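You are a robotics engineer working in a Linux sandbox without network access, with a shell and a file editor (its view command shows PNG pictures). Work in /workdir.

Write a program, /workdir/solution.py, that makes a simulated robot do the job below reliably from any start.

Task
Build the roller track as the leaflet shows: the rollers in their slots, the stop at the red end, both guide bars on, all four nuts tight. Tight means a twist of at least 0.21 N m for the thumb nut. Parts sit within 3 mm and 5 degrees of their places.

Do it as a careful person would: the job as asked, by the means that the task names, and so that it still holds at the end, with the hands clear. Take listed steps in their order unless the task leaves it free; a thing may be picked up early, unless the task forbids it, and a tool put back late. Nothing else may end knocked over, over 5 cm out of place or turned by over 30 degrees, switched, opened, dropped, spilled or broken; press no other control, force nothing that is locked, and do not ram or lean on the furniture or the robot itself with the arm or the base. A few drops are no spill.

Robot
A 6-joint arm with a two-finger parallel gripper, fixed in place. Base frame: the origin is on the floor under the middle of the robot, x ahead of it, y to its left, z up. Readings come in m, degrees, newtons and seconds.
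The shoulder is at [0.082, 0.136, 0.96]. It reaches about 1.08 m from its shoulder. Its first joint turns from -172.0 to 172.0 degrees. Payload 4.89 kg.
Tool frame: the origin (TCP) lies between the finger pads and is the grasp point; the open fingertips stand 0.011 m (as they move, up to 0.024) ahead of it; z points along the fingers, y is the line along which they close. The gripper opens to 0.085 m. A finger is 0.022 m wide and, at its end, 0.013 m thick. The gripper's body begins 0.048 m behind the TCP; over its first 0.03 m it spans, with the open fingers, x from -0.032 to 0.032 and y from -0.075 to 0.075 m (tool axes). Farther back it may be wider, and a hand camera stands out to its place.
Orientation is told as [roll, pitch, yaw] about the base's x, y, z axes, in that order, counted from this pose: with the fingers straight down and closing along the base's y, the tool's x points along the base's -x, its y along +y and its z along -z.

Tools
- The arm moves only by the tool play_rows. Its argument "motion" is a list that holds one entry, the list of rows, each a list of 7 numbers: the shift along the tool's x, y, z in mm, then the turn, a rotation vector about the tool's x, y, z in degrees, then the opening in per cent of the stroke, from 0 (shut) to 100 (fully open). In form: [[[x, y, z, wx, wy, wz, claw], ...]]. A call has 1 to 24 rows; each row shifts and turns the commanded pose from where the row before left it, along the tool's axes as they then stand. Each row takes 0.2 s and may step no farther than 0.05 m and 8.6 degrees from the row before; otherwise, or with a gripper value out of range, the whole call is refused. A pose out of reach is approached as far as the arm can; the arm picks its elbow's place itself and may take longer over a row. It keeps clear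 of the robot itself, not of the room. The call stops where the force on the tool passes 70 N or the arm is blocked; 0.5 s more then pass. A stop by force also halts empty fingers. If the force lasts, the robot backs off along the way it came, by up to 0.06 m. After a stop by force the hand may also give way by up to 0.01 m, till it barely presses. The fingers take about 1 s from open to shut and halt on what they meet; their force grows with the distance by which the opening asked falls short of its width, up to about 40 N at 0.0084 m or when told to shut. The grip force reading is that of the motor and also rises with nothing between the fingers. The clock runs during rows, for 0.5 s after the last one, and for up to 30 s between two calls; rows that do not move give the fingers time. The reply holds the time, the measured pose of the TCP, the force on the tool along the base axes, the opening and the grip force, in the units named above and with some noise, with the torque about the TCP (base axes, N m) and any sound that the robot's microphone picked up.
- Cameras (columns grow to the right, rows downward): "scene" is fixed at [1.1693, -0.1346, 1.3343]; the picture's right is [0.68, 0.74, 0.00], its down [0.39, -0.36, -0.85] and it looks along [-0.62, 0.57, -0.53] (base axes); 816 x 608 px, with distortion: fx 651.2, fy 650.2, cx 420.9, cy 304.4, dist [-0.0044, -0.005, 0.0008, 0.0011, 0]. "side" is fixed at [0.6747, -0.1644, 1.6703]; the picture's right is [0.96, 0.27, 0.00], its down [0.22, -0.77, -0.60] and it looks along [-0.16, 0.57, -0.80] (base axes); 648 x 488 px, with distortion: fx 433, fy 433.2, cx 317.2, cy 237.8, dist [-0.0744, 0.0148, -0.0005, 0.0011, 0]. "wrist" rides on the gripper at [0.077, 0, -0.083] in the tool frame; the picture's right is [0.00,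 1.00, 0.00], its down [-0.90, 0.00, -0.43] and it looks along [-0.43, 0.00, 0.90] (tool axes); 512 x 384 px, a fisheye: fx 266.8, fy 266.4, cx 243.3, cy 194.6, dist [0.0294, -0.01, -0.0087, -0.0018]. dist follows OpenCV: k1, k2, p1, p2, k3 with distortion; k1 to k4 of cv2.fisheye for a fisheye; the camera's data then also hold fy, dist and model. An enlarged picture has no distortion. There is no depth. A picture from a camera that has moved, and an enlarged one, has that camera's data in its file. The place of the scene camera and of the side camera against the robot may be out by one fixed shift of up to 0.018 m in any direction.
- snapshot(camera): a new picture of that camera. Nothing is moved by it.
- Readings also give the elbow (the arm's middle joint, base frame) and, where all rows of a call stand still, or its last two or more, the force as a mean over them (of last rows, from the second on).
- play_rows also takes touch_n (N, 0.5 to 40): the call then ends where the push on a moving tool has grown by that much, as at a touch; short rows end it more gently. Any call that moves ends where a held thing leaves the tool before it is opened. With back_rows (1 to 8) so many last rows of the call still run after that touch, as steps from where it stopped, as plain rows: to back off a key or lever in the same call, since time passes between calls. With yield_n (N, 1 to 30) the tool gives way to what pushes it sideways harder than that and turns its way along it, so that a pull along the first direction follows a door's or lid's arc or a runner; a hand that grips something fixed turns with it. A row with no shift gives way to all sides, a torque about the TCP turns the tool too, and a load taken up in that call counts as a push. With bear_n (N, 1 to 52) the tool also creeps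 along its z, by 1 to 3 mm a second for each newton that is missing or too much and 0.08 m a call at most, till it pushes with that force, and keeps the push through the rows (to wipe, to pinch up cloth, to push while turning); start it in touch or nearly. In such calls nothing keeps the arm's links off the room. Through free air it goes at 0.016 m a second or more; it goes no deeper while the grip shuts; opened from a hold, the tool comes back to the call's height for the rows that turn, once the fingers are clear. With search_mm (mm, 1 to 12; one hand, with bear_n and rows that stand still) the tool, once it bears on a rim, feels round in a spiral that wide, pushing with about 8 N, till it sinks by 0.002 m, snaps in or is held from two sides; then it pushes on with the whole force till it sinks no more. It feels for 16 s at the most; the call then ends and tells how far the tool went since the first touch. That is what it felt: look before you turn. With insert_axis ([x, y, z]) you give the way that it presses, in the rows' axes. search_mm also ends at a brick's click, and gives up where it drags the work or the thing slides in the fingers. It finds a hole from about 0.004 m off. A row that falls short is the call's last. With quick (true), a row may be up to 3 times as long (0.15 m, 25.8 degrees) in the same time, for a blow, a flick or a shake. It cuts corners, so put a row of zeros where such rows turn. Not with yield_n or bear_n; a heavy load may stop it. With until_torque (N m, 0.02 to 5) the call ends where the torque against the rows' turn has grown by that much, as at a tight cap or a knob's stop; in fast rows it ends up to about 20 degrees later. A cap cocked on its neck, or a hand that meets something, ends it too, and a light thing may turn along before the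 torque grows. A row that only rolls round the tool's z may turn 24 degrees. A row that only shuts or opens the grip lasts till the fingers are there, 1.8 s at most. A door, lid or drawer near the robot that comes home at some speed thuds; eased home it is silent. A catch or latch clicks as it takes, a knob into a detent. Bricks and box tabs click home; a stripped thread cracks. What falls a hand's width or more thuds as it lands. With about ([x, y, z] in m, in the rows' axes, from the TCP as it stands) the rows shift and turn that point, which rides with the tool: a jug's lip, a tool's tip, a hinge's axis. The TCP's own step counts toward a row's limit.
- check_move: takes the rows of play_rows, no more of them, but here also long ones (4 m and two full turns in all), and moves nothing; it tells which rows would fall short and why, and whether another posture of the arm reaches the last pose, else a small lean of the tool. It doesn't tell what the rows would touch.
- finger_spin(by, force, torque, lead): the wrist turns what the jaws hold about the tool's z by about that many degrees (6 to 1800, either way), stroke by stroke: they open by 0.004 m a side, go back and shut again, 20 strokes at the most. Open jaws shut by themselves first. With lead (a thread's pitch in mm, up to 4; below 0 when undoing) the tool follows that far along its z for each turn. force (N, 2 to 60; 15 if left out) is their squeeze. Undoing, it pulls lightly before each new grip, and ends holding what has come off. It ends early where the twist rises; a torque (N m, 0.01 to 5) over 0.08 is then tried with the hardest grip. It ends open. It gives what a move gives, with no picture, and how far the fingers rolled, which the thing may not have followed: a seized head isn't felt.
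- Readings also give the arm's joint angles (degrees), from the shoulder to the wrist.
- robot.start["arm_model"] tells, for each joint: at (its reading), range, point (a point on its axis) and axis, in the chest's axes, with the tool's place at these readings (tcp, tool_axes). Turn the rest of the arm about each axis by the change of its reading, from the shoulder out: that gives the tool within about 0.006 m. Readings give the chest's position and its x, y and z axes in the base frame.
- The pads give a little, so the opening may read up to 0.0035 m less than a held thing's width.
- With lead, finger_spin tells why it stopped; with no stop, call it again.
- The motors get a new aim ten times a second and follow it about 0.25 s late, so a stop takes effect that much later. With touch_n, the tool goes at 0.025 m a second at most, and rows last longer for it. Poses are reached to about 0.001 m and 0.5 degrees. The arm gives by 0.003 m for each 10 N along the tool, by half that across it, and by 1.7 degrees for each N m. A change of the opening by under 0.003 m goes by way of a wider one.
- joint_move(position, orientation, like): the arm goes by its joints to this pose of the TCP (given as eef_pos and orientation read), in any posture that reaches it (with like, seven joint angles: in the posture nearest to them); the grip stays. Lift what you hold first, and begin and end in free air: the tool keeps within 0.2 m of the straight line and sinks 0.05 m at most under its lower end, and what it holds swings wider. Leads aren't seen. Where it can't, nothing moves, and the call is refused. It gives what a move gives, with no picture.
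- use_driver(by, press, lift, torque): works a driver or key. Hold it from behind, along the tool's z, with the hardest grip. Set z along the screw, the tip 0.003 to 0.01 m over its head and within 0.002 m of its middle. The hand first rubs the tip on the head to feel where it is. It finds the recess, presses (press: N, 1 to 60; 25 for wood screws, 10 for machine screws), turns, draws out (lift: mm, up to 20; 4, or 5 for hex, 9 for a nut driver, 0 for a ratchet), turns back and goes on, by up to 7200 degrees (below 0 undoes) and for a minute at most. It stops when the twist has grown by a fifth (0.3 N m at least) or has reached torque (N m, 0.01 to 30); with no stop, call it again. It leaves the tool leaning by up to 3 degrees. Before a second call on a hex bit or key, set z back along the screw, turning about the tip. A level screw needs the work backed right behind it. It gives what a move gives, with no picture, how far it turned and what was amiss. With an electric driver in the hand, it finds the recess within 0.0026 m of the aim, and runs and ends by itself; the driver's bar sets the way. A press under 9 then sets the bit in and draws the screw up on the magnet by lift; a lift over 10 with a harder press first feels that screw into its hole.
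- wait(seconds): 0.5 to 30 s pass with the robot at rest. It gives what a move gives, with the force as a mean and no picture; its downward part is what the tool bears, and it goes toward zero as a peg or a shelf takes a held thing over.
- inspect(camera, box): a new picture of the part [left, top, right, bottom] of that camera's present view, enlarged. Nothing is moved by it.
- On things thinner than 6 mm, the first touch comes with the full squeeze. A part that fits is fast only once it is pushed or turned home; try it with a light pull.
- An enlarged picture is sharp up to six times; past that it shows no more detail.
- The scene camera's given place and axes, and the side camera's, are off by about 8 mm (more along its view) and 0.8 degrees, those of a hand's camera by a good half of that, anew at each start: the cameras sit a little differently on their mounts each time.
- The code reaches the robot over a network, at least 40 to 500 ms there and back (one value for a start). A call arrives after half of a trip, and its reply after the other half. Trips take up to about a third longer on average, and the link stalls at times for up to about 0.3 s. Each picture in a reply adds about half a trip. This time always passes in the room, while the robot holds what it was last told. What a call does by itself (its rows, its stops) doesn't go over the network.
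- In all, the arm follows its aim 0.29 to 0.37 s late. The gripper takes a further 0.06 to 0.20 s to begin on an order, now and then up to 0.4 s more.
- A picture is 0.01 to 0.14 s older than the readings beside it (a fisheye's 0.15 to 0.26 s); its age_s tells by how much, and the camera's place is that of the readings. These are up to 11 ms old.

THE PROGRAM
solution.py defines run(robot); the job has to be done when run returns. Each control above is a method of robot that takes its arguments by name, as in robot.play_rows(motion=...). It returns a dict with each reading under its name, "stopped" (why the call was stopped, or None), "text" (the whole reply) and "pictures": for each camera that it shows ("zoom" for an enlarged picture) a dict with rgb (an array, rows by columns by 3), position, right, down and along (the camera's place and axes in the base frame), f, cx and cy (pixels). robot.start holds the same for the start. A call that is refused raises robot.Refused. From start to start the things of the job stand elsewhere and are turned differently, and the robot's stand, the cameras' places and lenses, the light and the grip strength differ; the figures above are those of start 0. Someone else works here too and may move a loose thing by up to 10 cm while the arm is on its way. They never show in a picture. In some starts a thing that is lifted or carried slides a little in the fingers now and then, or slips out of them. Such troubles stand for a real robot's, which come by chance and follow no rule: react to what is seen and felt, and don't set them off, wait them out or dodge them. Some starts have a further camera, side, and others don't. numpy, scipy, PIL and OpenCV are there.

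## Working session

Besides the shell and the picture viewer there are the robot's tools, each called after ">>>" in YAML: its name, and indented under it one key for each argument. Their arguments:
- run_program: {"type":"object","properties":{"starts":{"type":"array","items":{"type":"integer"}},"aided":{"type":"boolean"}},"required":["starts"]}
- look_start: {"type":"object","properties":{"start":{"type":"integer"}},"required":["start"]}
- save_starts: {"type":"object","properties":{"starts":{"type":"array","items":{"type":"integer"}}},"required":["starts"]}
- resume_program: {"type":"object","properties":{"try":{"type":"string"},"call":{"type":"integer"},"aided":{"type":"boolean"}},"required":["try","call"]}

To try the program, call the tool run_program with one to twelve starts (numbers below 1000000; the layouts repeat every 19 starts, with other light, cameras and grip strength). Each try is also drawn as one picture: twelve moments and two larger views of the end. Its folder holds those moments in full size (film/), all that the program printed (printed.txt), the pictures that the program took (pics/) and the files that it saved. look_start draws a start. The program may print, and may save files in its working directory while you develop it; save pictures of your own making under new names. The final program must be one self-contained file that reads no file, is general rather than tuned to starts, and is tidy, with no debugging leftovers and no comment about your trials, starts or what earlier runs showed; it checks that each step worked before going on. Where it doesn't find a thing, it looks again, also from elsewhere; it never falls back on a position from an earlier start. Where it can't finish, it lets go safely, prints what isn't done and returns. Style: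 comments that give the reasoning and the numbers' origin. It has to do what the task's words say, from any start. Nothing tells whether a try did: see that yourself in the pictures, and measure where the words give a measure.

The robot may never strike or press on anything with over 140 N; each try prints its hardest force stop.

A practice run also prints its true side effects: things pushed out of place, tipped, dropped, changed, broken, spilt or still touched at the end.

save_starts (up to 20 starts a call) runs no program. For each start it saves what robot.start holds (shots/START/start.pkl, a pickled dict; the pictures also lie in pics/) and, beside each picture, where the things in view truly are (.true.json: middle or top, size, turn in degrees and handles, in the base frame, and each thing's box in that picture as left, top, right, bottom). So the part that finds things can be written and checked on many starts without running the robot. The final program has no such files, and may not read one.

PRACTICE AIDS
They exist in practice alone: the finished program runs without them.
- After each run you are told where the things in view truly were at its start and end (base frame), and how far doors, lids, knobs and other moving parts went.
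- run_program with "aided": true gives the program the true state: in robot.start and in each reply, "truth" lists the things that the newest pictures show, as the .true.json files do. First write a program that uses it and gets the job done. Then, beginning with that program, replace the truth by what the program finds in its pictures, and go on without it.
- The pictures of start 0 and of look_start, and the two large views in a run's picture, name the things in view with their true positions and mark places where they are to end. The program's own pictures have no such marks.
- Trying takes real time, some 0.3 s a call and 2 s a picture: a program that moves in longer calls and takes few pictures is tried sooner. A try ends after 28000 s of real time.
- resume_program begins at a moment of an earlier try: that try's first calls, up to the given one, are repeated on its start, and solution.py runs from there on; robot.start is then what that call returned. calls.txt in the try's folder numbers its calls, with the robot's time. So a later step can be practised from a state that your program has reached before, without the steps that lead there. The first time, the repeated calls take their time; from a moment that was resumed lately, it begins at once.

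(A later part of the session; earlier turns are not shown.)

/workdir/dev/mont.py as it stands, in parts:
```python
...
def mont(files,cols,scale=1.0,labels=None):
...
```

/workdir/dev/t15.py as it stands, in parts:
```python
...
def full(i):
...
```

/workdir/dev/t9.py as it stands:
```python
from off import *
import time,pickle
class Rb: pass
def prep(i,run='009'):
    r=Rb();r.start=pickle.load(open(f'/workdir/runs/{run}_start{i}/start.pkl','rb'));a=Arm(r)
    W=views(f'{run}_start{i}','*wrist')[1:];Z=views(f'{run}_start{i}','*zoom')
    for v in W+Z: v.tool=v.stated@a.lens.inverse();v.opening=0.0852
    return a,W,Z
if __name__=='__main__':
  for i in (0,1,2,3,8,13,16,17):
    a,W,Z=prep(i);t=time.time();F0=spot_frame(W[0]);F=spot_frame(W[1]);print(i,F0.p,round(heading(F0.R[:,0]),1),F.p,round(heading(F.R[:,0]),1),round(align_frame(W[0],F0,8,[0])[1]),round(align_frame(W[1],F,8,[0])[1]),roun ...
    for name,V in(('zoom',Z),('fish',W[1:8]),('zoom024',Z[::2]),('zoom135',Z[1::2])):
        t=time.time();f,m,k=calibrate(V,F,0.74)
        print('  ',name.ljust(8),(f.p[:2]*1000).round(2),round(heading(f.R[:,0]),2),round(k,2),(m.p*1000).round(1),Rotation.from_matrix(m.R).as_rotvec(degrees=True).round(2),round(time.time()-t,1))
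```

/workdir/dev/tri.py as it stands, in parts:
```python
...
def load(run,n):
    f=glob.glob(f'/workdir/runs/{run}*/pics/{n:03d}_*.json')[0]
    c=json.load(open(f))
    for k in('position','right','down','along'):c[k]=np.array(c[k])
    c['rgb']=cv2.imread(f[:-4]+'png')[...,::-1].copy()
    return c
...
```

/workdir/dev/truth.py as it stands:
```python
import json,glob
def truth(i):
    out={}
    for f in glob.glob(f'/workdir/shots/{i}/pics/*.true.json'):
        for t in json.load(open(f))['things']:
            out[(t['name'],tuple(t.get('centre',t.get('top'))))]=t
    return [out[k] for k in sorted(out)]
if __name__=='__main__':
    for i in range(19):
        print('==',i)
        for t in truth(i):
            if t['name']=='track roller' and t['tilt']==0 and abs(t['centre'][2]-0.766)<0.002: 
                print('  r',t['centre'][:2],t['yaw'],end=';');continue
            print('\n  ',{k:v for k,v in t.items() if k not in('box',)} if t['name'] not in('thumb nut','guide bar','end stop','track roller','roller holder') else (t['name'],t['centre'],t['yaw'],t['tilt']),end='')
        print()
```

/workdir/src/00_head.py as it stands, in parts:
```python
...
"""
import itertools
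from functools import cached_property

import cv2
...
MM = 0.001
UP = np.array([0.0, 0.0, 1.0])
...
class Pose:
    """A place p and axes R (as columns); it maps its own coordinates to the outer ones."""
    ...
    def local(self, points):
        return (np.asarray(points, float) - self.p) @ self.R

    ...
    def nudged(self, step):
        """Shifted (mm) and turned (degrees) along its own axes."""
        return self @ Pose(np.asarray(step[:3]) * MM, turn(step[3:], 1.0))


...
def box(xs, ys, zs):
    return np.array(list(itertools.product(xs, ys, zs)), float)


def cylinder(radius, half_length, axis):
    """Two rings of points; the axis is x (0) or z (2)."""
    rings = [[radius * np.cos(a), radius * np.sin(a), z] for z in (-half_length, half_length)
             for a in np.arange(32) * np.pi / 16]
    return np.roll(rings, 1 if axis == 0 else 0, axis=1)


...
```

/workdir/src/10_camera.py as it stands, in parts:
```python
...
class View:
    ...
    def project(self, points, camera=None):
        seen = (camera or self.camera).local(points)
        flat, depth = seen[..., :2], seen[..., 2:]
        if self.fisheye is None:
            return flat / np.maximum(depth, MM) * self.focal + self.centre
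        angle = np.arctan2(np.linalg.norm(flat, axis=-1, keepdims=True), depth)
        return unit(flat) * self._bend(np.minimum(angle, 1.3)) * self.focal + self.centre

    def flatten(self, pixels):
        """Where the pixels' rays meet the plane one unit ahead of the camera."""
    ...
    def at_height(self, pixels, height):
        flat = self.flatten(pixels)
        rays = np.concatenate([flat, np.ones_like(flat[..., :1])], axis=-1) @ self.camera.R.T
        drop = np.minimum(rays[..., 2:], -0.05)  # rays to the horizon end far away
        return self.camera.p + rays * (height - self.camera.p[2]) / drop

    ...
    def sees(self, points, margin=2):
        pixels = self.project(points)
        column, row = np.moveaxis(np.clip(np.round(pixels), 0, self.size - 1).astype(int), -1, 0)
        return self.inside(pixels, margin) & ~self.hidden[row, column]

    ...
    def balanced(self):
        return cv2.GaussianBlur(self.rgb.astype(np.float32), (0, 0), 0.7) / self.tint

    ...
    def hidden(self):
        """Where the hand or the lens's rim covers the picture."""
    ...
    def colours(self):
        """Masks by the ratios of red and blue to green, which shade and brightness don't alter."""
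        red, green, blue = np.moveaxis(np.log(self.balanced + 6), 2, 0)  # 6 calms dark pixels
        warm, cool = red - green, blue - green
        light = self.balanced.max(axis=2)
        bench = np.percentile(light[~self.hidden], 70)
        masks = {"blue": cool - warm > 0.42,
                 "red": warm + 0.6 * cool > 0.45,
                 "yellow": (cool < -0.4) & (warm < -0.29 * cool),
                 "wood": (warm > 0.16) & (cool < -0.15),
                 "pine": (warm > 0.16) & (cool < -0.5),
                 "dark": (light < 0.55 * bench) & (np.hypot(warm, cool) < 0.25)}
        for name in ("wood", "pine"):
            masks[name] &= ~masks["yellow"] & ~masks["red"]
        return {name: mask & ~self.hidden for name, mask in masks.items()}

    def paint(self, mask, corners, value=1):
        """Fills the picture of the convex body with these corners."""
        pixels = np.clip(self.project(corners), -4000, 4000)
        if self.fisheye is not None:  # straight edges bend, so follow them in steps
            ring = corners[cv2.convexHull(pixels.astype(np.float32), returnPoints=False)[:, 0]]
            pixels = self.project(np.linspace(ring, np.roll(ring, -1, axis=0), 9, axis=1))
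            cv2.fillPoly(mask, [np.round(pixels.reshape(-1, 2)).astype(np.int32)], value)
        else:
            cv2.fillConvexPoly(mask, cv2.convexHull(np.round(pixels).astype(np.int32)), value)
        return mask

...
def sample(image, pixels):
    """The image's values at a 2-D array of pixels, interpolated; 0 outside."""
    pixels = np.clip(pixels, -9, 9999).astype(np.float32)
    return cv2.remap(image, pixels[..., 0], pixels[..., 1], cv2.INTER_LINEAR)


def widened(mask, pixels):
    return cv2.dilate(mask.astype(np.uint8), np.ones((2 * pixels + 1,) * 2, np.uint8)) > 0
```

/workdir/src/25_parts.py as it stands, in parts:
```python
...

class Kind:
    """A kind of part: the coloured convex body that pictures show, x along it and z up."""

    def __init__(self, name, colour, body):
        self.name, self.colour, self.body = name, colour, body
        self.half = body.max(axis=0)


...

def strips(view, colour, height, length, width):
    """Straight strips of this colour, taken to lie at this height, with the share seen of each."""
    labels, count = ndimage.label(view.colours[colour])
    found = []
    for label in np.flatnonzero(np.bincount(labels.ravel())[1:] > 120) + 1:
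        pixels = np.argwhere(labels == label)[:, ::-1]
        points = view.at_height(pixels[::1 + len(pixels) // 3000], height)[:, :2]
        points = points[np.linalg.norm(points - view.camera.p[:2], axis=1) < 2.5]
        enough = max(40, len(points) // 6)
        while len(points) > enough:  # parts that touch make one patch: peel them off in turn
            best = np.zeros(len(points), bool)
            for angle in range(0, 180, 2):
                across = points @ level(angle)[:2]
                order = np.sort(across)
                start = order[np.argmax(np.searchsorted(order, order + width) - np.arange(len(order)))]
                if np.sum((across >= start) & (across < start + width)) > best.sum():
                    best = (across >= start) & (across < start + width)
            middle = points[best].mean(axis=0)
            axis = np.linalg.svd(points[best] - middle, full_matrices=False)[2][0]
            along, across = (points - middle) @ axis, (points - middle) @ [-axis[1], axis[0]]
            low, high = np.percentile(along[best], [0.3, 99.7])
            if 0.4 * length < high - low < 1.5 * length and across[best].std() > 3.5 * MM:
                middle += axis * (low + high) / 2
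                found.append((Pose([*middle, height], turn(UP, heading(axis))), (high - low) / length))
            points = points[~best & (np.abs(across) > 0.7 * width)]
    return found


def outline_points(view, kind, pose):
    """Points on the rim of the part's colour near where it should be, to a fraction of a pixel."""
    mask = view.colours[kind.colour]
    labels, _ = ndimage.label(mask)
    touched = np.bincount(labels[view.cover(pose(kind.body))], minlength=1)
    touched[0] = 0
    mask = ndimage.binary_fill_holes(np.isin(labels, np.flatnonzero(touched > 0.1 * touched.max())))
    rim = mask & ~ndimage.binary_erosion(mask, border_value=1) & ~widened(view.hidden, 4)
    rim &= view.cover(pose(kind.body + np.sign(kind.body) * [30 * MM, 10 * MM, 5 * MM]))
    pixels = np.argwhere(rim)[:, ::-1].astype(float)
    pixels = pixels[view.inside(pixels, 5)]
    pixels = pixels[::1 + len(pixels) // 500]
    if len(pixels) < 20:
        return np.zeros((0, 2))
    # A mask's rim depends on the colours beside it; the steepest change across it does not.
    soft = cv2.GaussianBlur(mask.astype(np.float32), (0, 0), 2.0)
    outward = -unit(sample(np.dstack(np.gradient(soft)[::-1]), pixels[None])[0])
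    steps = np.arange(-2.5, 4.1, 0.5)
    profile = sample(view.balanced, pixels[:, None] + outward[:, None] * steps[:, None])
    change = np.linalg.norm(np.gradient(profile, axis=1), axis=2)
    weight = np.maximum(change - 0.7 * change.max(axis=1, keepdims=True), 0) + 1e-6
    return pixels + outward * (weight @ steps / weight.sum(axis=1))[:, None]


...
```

View /workdir/view/a.png

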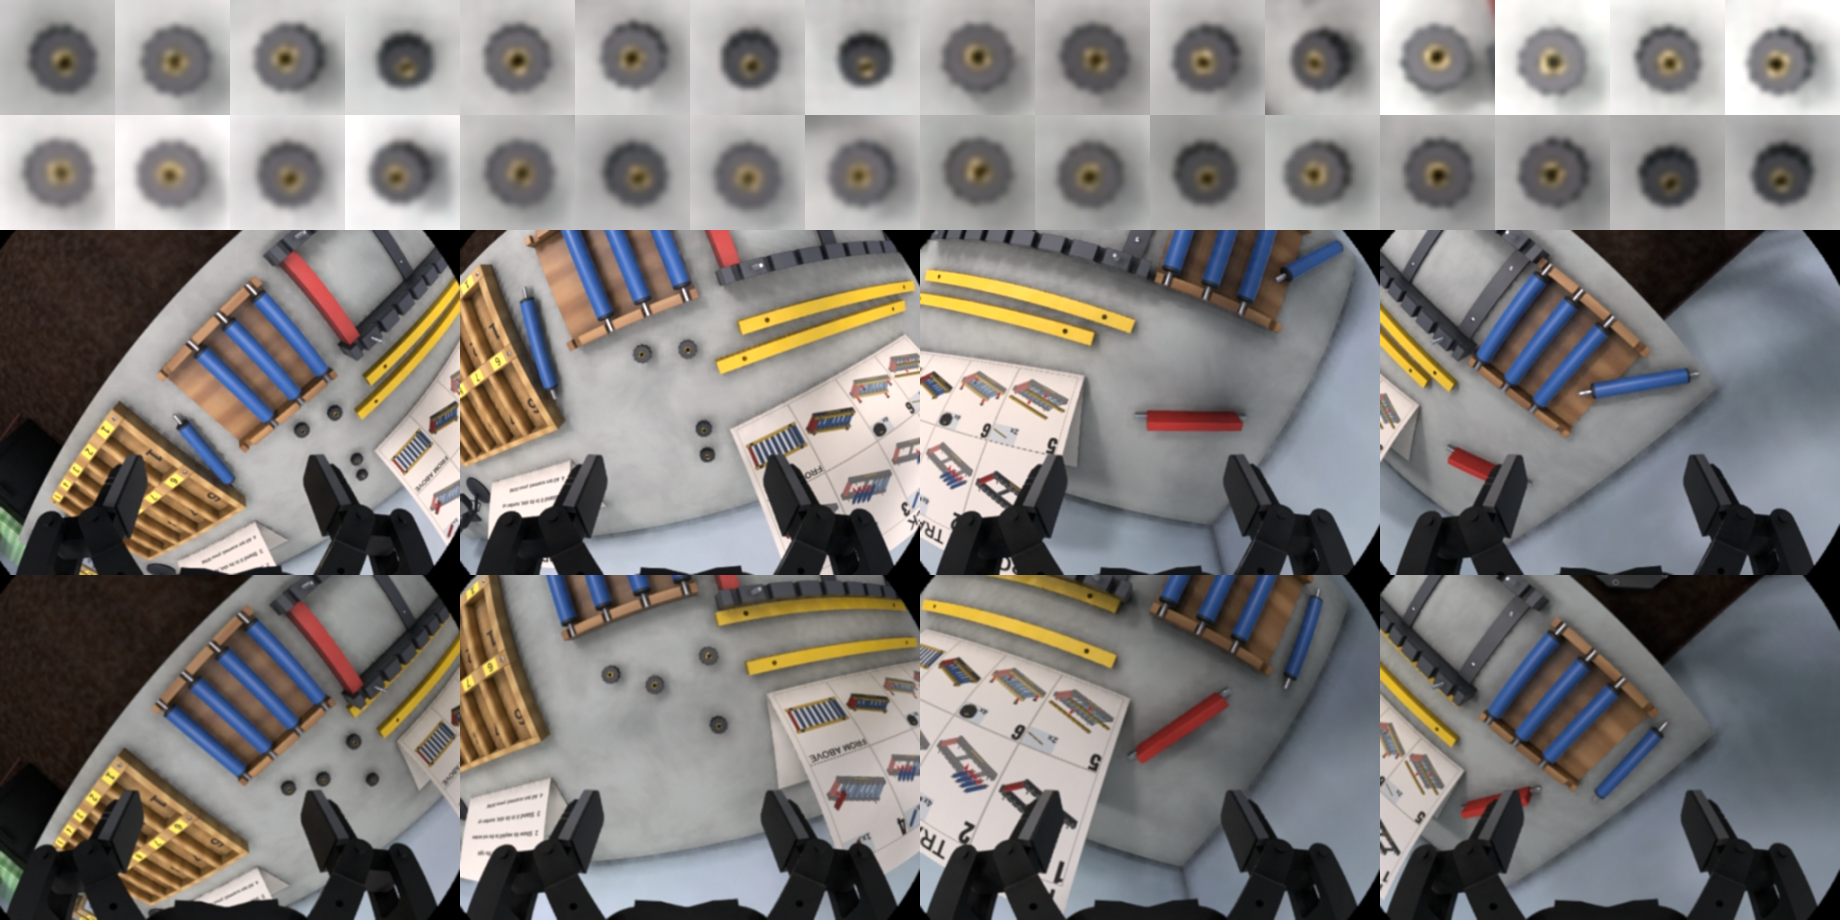

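```bash
cd /workdir
cat > build.sh <<'EOF'
#!/bin/bash
# usage: build.sh [final] [probe.py]  -> solution.py
cd /workdir
python3 - "$@" <<'P'
import glob,sys
args=sys.argv[1:];final='final' in args;args=[a for a in args if a!='final']
parts=[open(f).read().strip('\n') for f in sorted(glob.glob('src/*.py'))+args]
s='\n\n\n'.join(parts)+'\n'
if final:
    s=''.join(l for l in s.splitlines(True) if not l.rstrip().endswith('# DEV'))
    while '\n\n\n\n' in s: s=s.replace('\n\n\n\n','\n\n\n')
open('solution.py','w').write(s)
P
python3 -m py_compile solution.py
EOF
python3 - <<'EOF'
s=open('src/10_camera.py').read()
a=s.index('        light = self.balanced.max');b=s.index('    def paint')
s=s[:a]+'''        masks = {"blue": cool - warm > 0.42,
                 "red": warm + 0.6 * cool > 0.45,
                 "yellow": (cool < -0.4) & (warm < -0.29 * cool),
                 "brass": (warm - cool > 0.2) & (cool < -0.12),
                 "paper": (warm > 0.035) & (np.abs(cool) < 0.12),
                 "grey": np.hypot(warm, cool) < 0.2}
        return {name: mask & ~self.hidden for name, mask in masks.items()}

'''+s[b:]
open('src/10_camera.py','w').write(s)

s=open('src/25_parts.py').read()
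a=s.index('class Kind');b=s.index('def strips')
s=s[:a]+'''@dataclass(eq=False)
class Kind:
    """A kind of part. Its axes: origin in its middle, x along it, z up."""
    name: str
    colour: str
    body: np.ndarray  # the convex body of that colour
    half: np.ndarray  # half its whole length, width and height
    tips: float  # how high over its middle the fingertips are to grip it
    grips: tuple  # where along it it may be gripped, the best first
    pitch: float  # how far the hand may lean along it,
    roll: float  # and across it


ROLLER = Kind("roller", "blue", cylinder(12.3 * MM, 70 * MM, 0), np.array([98, 12.3, 12.3]) * MM,
              -7 * MM, (0, 20 * MM, 40 * MM, 55 * MM), 30, 16)
STOP = Kind("end stop", "red", box((-76, 76), (-8, 8), (-21, 21)) * MM, np.array([98, 8, 21]) * MM,
            -2 * MM, (0, 20 * MM, 40 * MM), 30, 24)
# The fingers must come down between two rollers, which lie 45 mm apart.
BAR = Kind("guide bar", "yellow", box((-200, 200), (-10, 10), (-8, 8)) * MM, np.array([200, 10, 8]) * MM,
           -5 * MM, (67.5 * MM, 22.5 * MM), 0, 8)
# A nut is as dark as the frame and the fingers, so it is known by the brass ring in its top.
NUT = Kind("thumb nut", "brass", cylinder(4.5 * MM, 0, 2) + 9 * MM * UP, np.array([14, 14, 9]) * MM,
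           -4 * MM, (0,), 50, 0)


'''+s[b:]
a=s.index('def outline_points')
s=s[:a]+'''def rings(view, height):
    """Small brass spots at this height in the middle of a grey disc that stands out dark."""
    labels, count = ndimage.label(widened(view.colours["brass"], 1))
    light = view.balanced.mean(axis=2)
    circle = cylinder(1.0, 0, 2)[None, :32]
    found = []
    for label, window in enumerate(ndimage.find_objects(labels), 1):
        pixels = np.argwhere(labels[window] == label)[:, ::-1] + [window[1].start, window[0].start]
        points = view.at_height(pixels, height)
        middle = points.mean(axis=0)
        if not 2 * MM < np.linalg.norm(points - middle, axis=1).max() < 11 * MM:
            continue
        disc, beyond = (view.project(middle + circle * radius * MM) for radius in (9.5, 24))
        dark = np.percentile(sample(light, disc), 85)
        if (sample(view.colours["grey"] * 1.0, disc).mean() > 0.85
                and np.mean(sample(light, beyond) > 1.15 * dark) > 0.4):
            found.append(middle)
    return found


def sight(view, kind, height):
    """Rough poses of the parts of this kind in a view, if their middles lie at this height."""
    if kind is NUT:
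        return [Pose(top - NUT.half[2] * UP, np.eye(3)) for top in rings(view, height + NUT.half[2])]
    found = strips(view, kind.colour, height, 2 * kind.body[:, 0].max(), 2.6 * kind.half[1:].max())
    return [pose for pose, _ in found]


'''+s[a:]
s=s.replace("np.sign(kind.body) * [30 * MM, 10 * MM, 5 * MM]","np.sign(kind.body) * [30 * MM, 10 * MM, 0]")
open('src/25_parts.py','w').write(s)
s=open('src/00_head.py').read()
s=s.replace("import itertools\n","import itertools\nfrom dataclasses import dataclass\n")
open('src/00_head.py','w').write(s)
EOF
./build.sh; cd dev; cat > t16.py <<'EOF'
from t15 import *
names={ROLLER:'track roller',STOP:'end stop',BAR:'guide bar',NUT:'thumb nut'}
E={}
for i in (0,1,2,3,8,13,16,17):
    a,W,Z,f=full(i);T=truth(i);seen={};t0=time.time()
    for n,v in enumerate(W[8:]):
        for K in names:
            for p in sight(v,K,.74+(0.02 if K is ROLLER else K.half[2])):
                t=min((t for t in T if t['name']==names[K]),key=lambda t:np.linalg.norm(t['centre']-p.p))
                d=np.linalg.norm((t['centre']-p.p)[:2])
                if d<0.012: seen[tuple(t['centre'])]=1
                elif d>K.half[0]*0.6 and not(K is STOP and np.hypot(*(f.local(p.p)[:2]-[.18,0]))<.05): print('  false',i,n,K.name,f.local(p.p)[:2].round(2),round(d,3))
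    print(i,len(seen),[(t['name'],f.local(t['centre'])[:2].round(2)) for t in T if t['name'] in names.values() and tuple(t['centre']) not in seen],round(time.time()-t0,1))
EOF
python3 t16.py; python3 - <<'EOF'
import json,glob
for i in (0,1,8):
  for f in glob.glob(f'/workdir/shots/{i}/pics/*scene.true.json'):
    d=json.load(open(f));print(d.keys(),{t['name'] for t in d['things']})
EOF
```

```text
  false 0 2 roller [-0.01  0.38] 0.464
0 15 [] 3.2
  false 1 1 roller [0.06 0.39] 0.423
  false 1 2 roller [0.1  0.39] 0.412
  false 1 2 thumb nut [0.03 0.49] 0.302
1 15 [] 0.6
  false 2 1 end stop [0.28 0.61] 0.667
2 15 [] 0.8
  false 3 1 roller [0.13 0.37] 0.418
  false 3 1 thumb nut [0.02 0.47] 0.345
3 15 [] 0.8
8 15 [] 0.6
13 15 [] 0.6
  false 16 2 thumb nut [-0.1  0.4] 0.367
  false 16 3 thumb nut [-0.    0.36] 0.26
16 15 [] 0.8
  false 17 2 roller [0.02 0.42] 0.489
  false 17 4 thumb nut [-0.31 -0.16] 0.689
  false 17 4 thumb nut [-0.33 -0.17] 0.715
  false 17 4 thumb nut [-0.34 -0.16] 0.714
  false 17 4 thumb nut [-0.36 -0.16] 0.735
17 15 [] 0.6
dict_keys(['time_s', 'things']) {'thumb nut', 'roller holder', 'track roller', 'end stop', 'guide bar'}
dict_keys(['time_s', 'things']) {'thumb nut', 'roller holder', 'track roller', 'end stop', 'guide bar'}
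dict_keys(['time_s', 'things']) {'thumb nut', 'roller holder', 'track roller', 'end stop', 'guide bar'}
```

```bash
cd /workdir/dev; cat > t17.py <<'EOF'
from t15 import *
def paper(v):
    lab,n=ndimage.label(v.colours['paper']&(v.balanced.mean(2)>0.7*np.median(v.balanced.mean(2)[~v.hidden])))
    big=np.flatnonzero(np.bincount(lab.ravel())[1:]>300)+1
    return ndimage.binary_fill_holes(cv2.morphologyEx(np.isin(lab,big).astype(np.uint8),cv2.MORPH_CLOSE,np.ones((5,5))))
ims=[]
for i in (0,1,2,3,8,13,16,17):
    a,W,Z,f=full(i);V=W[9:12];M=[paper(v) for v in V]
    D=[]
    for v,m in zip(V,M):
        px=np.argwhere(~v.hidden[::4,::4])[:,::-1]*4;fl=v.flatten(px);r=np.column_stack([fl,np.ones(len(fl))])@v.camera.R.T
        D.append((v.camera.p,r,m[px[:,1],px[:,0]]))
    def pose(x): return f.nudged([x[0],x[1],0,0,0,x[2]]).nudged([0,0,0,90-x[3],0,0])
    def res(x,soft):
        L=pose(x);out=[]
        for c,r,m in D:
            c=L.local(c);r=r@L.R;q=(c-r*(c[2]/np.minimum(r[:,2:],-0.01)))/MM
            ins=np.minimum(np.minimum(x[4]-np.abs(q[:,0]),q[:,1]),x[5]-q[:,1])
            out.append(0.5+0.5*np.tanh(ins/soft)-m)
        return np.concatenate(out)
    x=np.array([0,280,0,30,210,300.])
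    for s in(60,20,6): x=least_squares(lambda x:np.r_[res(x,s),(x-[0,280,0,30,210,300])*np.array([0,0,0,.1,.1,.1])*s/6],x).x
    print(i,x.round(1))
    if i in(0,1,13,16):
      for v,m in zip(V,M):
        im=np.clip(v.balanced[...,::-1],0,255).astype(np.uint8);im[m,2]=255
        c=np.array([[-x[4],0,0],[x[4],0,0],[x[4],x[5],0],[-x[4],x[5],0]])*MM
        for q in v.project(pose(x)(np.linspace(c,np.roll(c,1,0),40).reshape(-1,3))): cv2.circle(im,(int(q[0]),int(q[1])),1,(0,255,0),-1)
        ims.append(im)
cv2.imwrite('../view/a.png',mont(ims,6,0.58))
EOF
python3 t17.py
```

```text
0 [-54.  297.4  -6.7  52.3 217.  304.2]
1 [ 47.1 300.5   8.7  24.4 210.8 300. ]
2 [ 80.4 320.8  -4.7  28.2 210.4 300. ]
3 [ 98.9 300.   -7.1  25.7 209.4 300. ]
8 [ 36.2 322.5  -4.4  23.  213.7 300. ]
13 [ 27.2 311.4  -2.   20.  214.3 300. ]
16 [-46.7 236.2   1.7  35.6 218.7 307.9]
17 [-24.2 326.5   1.5  30.3 214.5 300. ]
```

View /workdir/view/a.png

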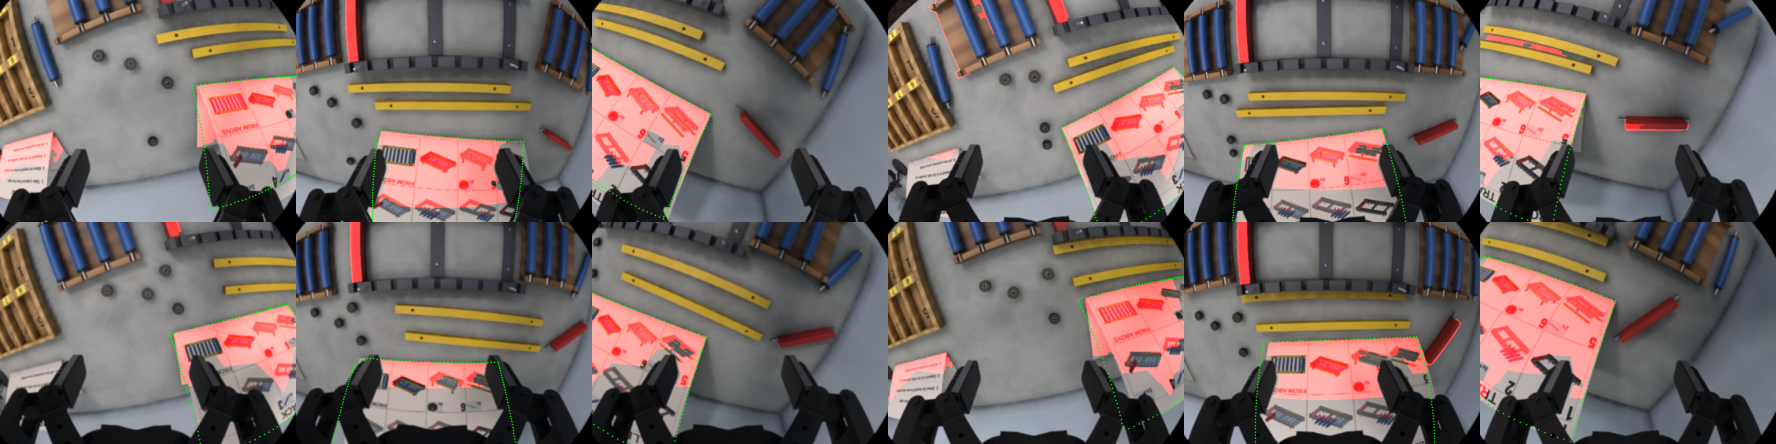

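```bash
cd /workdir/dev; cat > t18.py <<'EOF'
from t15 import *
ims=[]
for i in (0,1,2,3,8,13,16,17):
    a,W,Z,f=full(i)
    v=W[12]
    X,Y=np.meshgrid(np.arange(-0.8,-0.3,0.002),np.arange(0.4,-0.25,-0.002));P=f(np.dstack([X,Y,0*X]))
    im=sample(v.balanced,v.project(P));ok=v.sees(P)&(Y>-0.1)&(Y<0.3)
    L=np.nanmedian(np.where(ok,im.mean(2),np.nan),axis=0);C=np.nanmedian(np.where(ok,np.log((im[...,2]+6)/(im[...,0]+6)),np.nan),axis=0)
    im=np.clip(im[...,::-1]*1.3,0,255).astype(np.uint8)
    for k in range(len(L)):
        if np.isfinite(L[k]): im[int(300-L[k]),k]=(0,0,255);im[int(np.clip(280-C[k]*300,0,320)),k]=(0,255,0)
    ims.append(im)
cv2.imwrite('../view/a.png',mont(ims,8,0.9))
EOF
python3 t18.py 2>/dev/null
```

```text
(no output)
```

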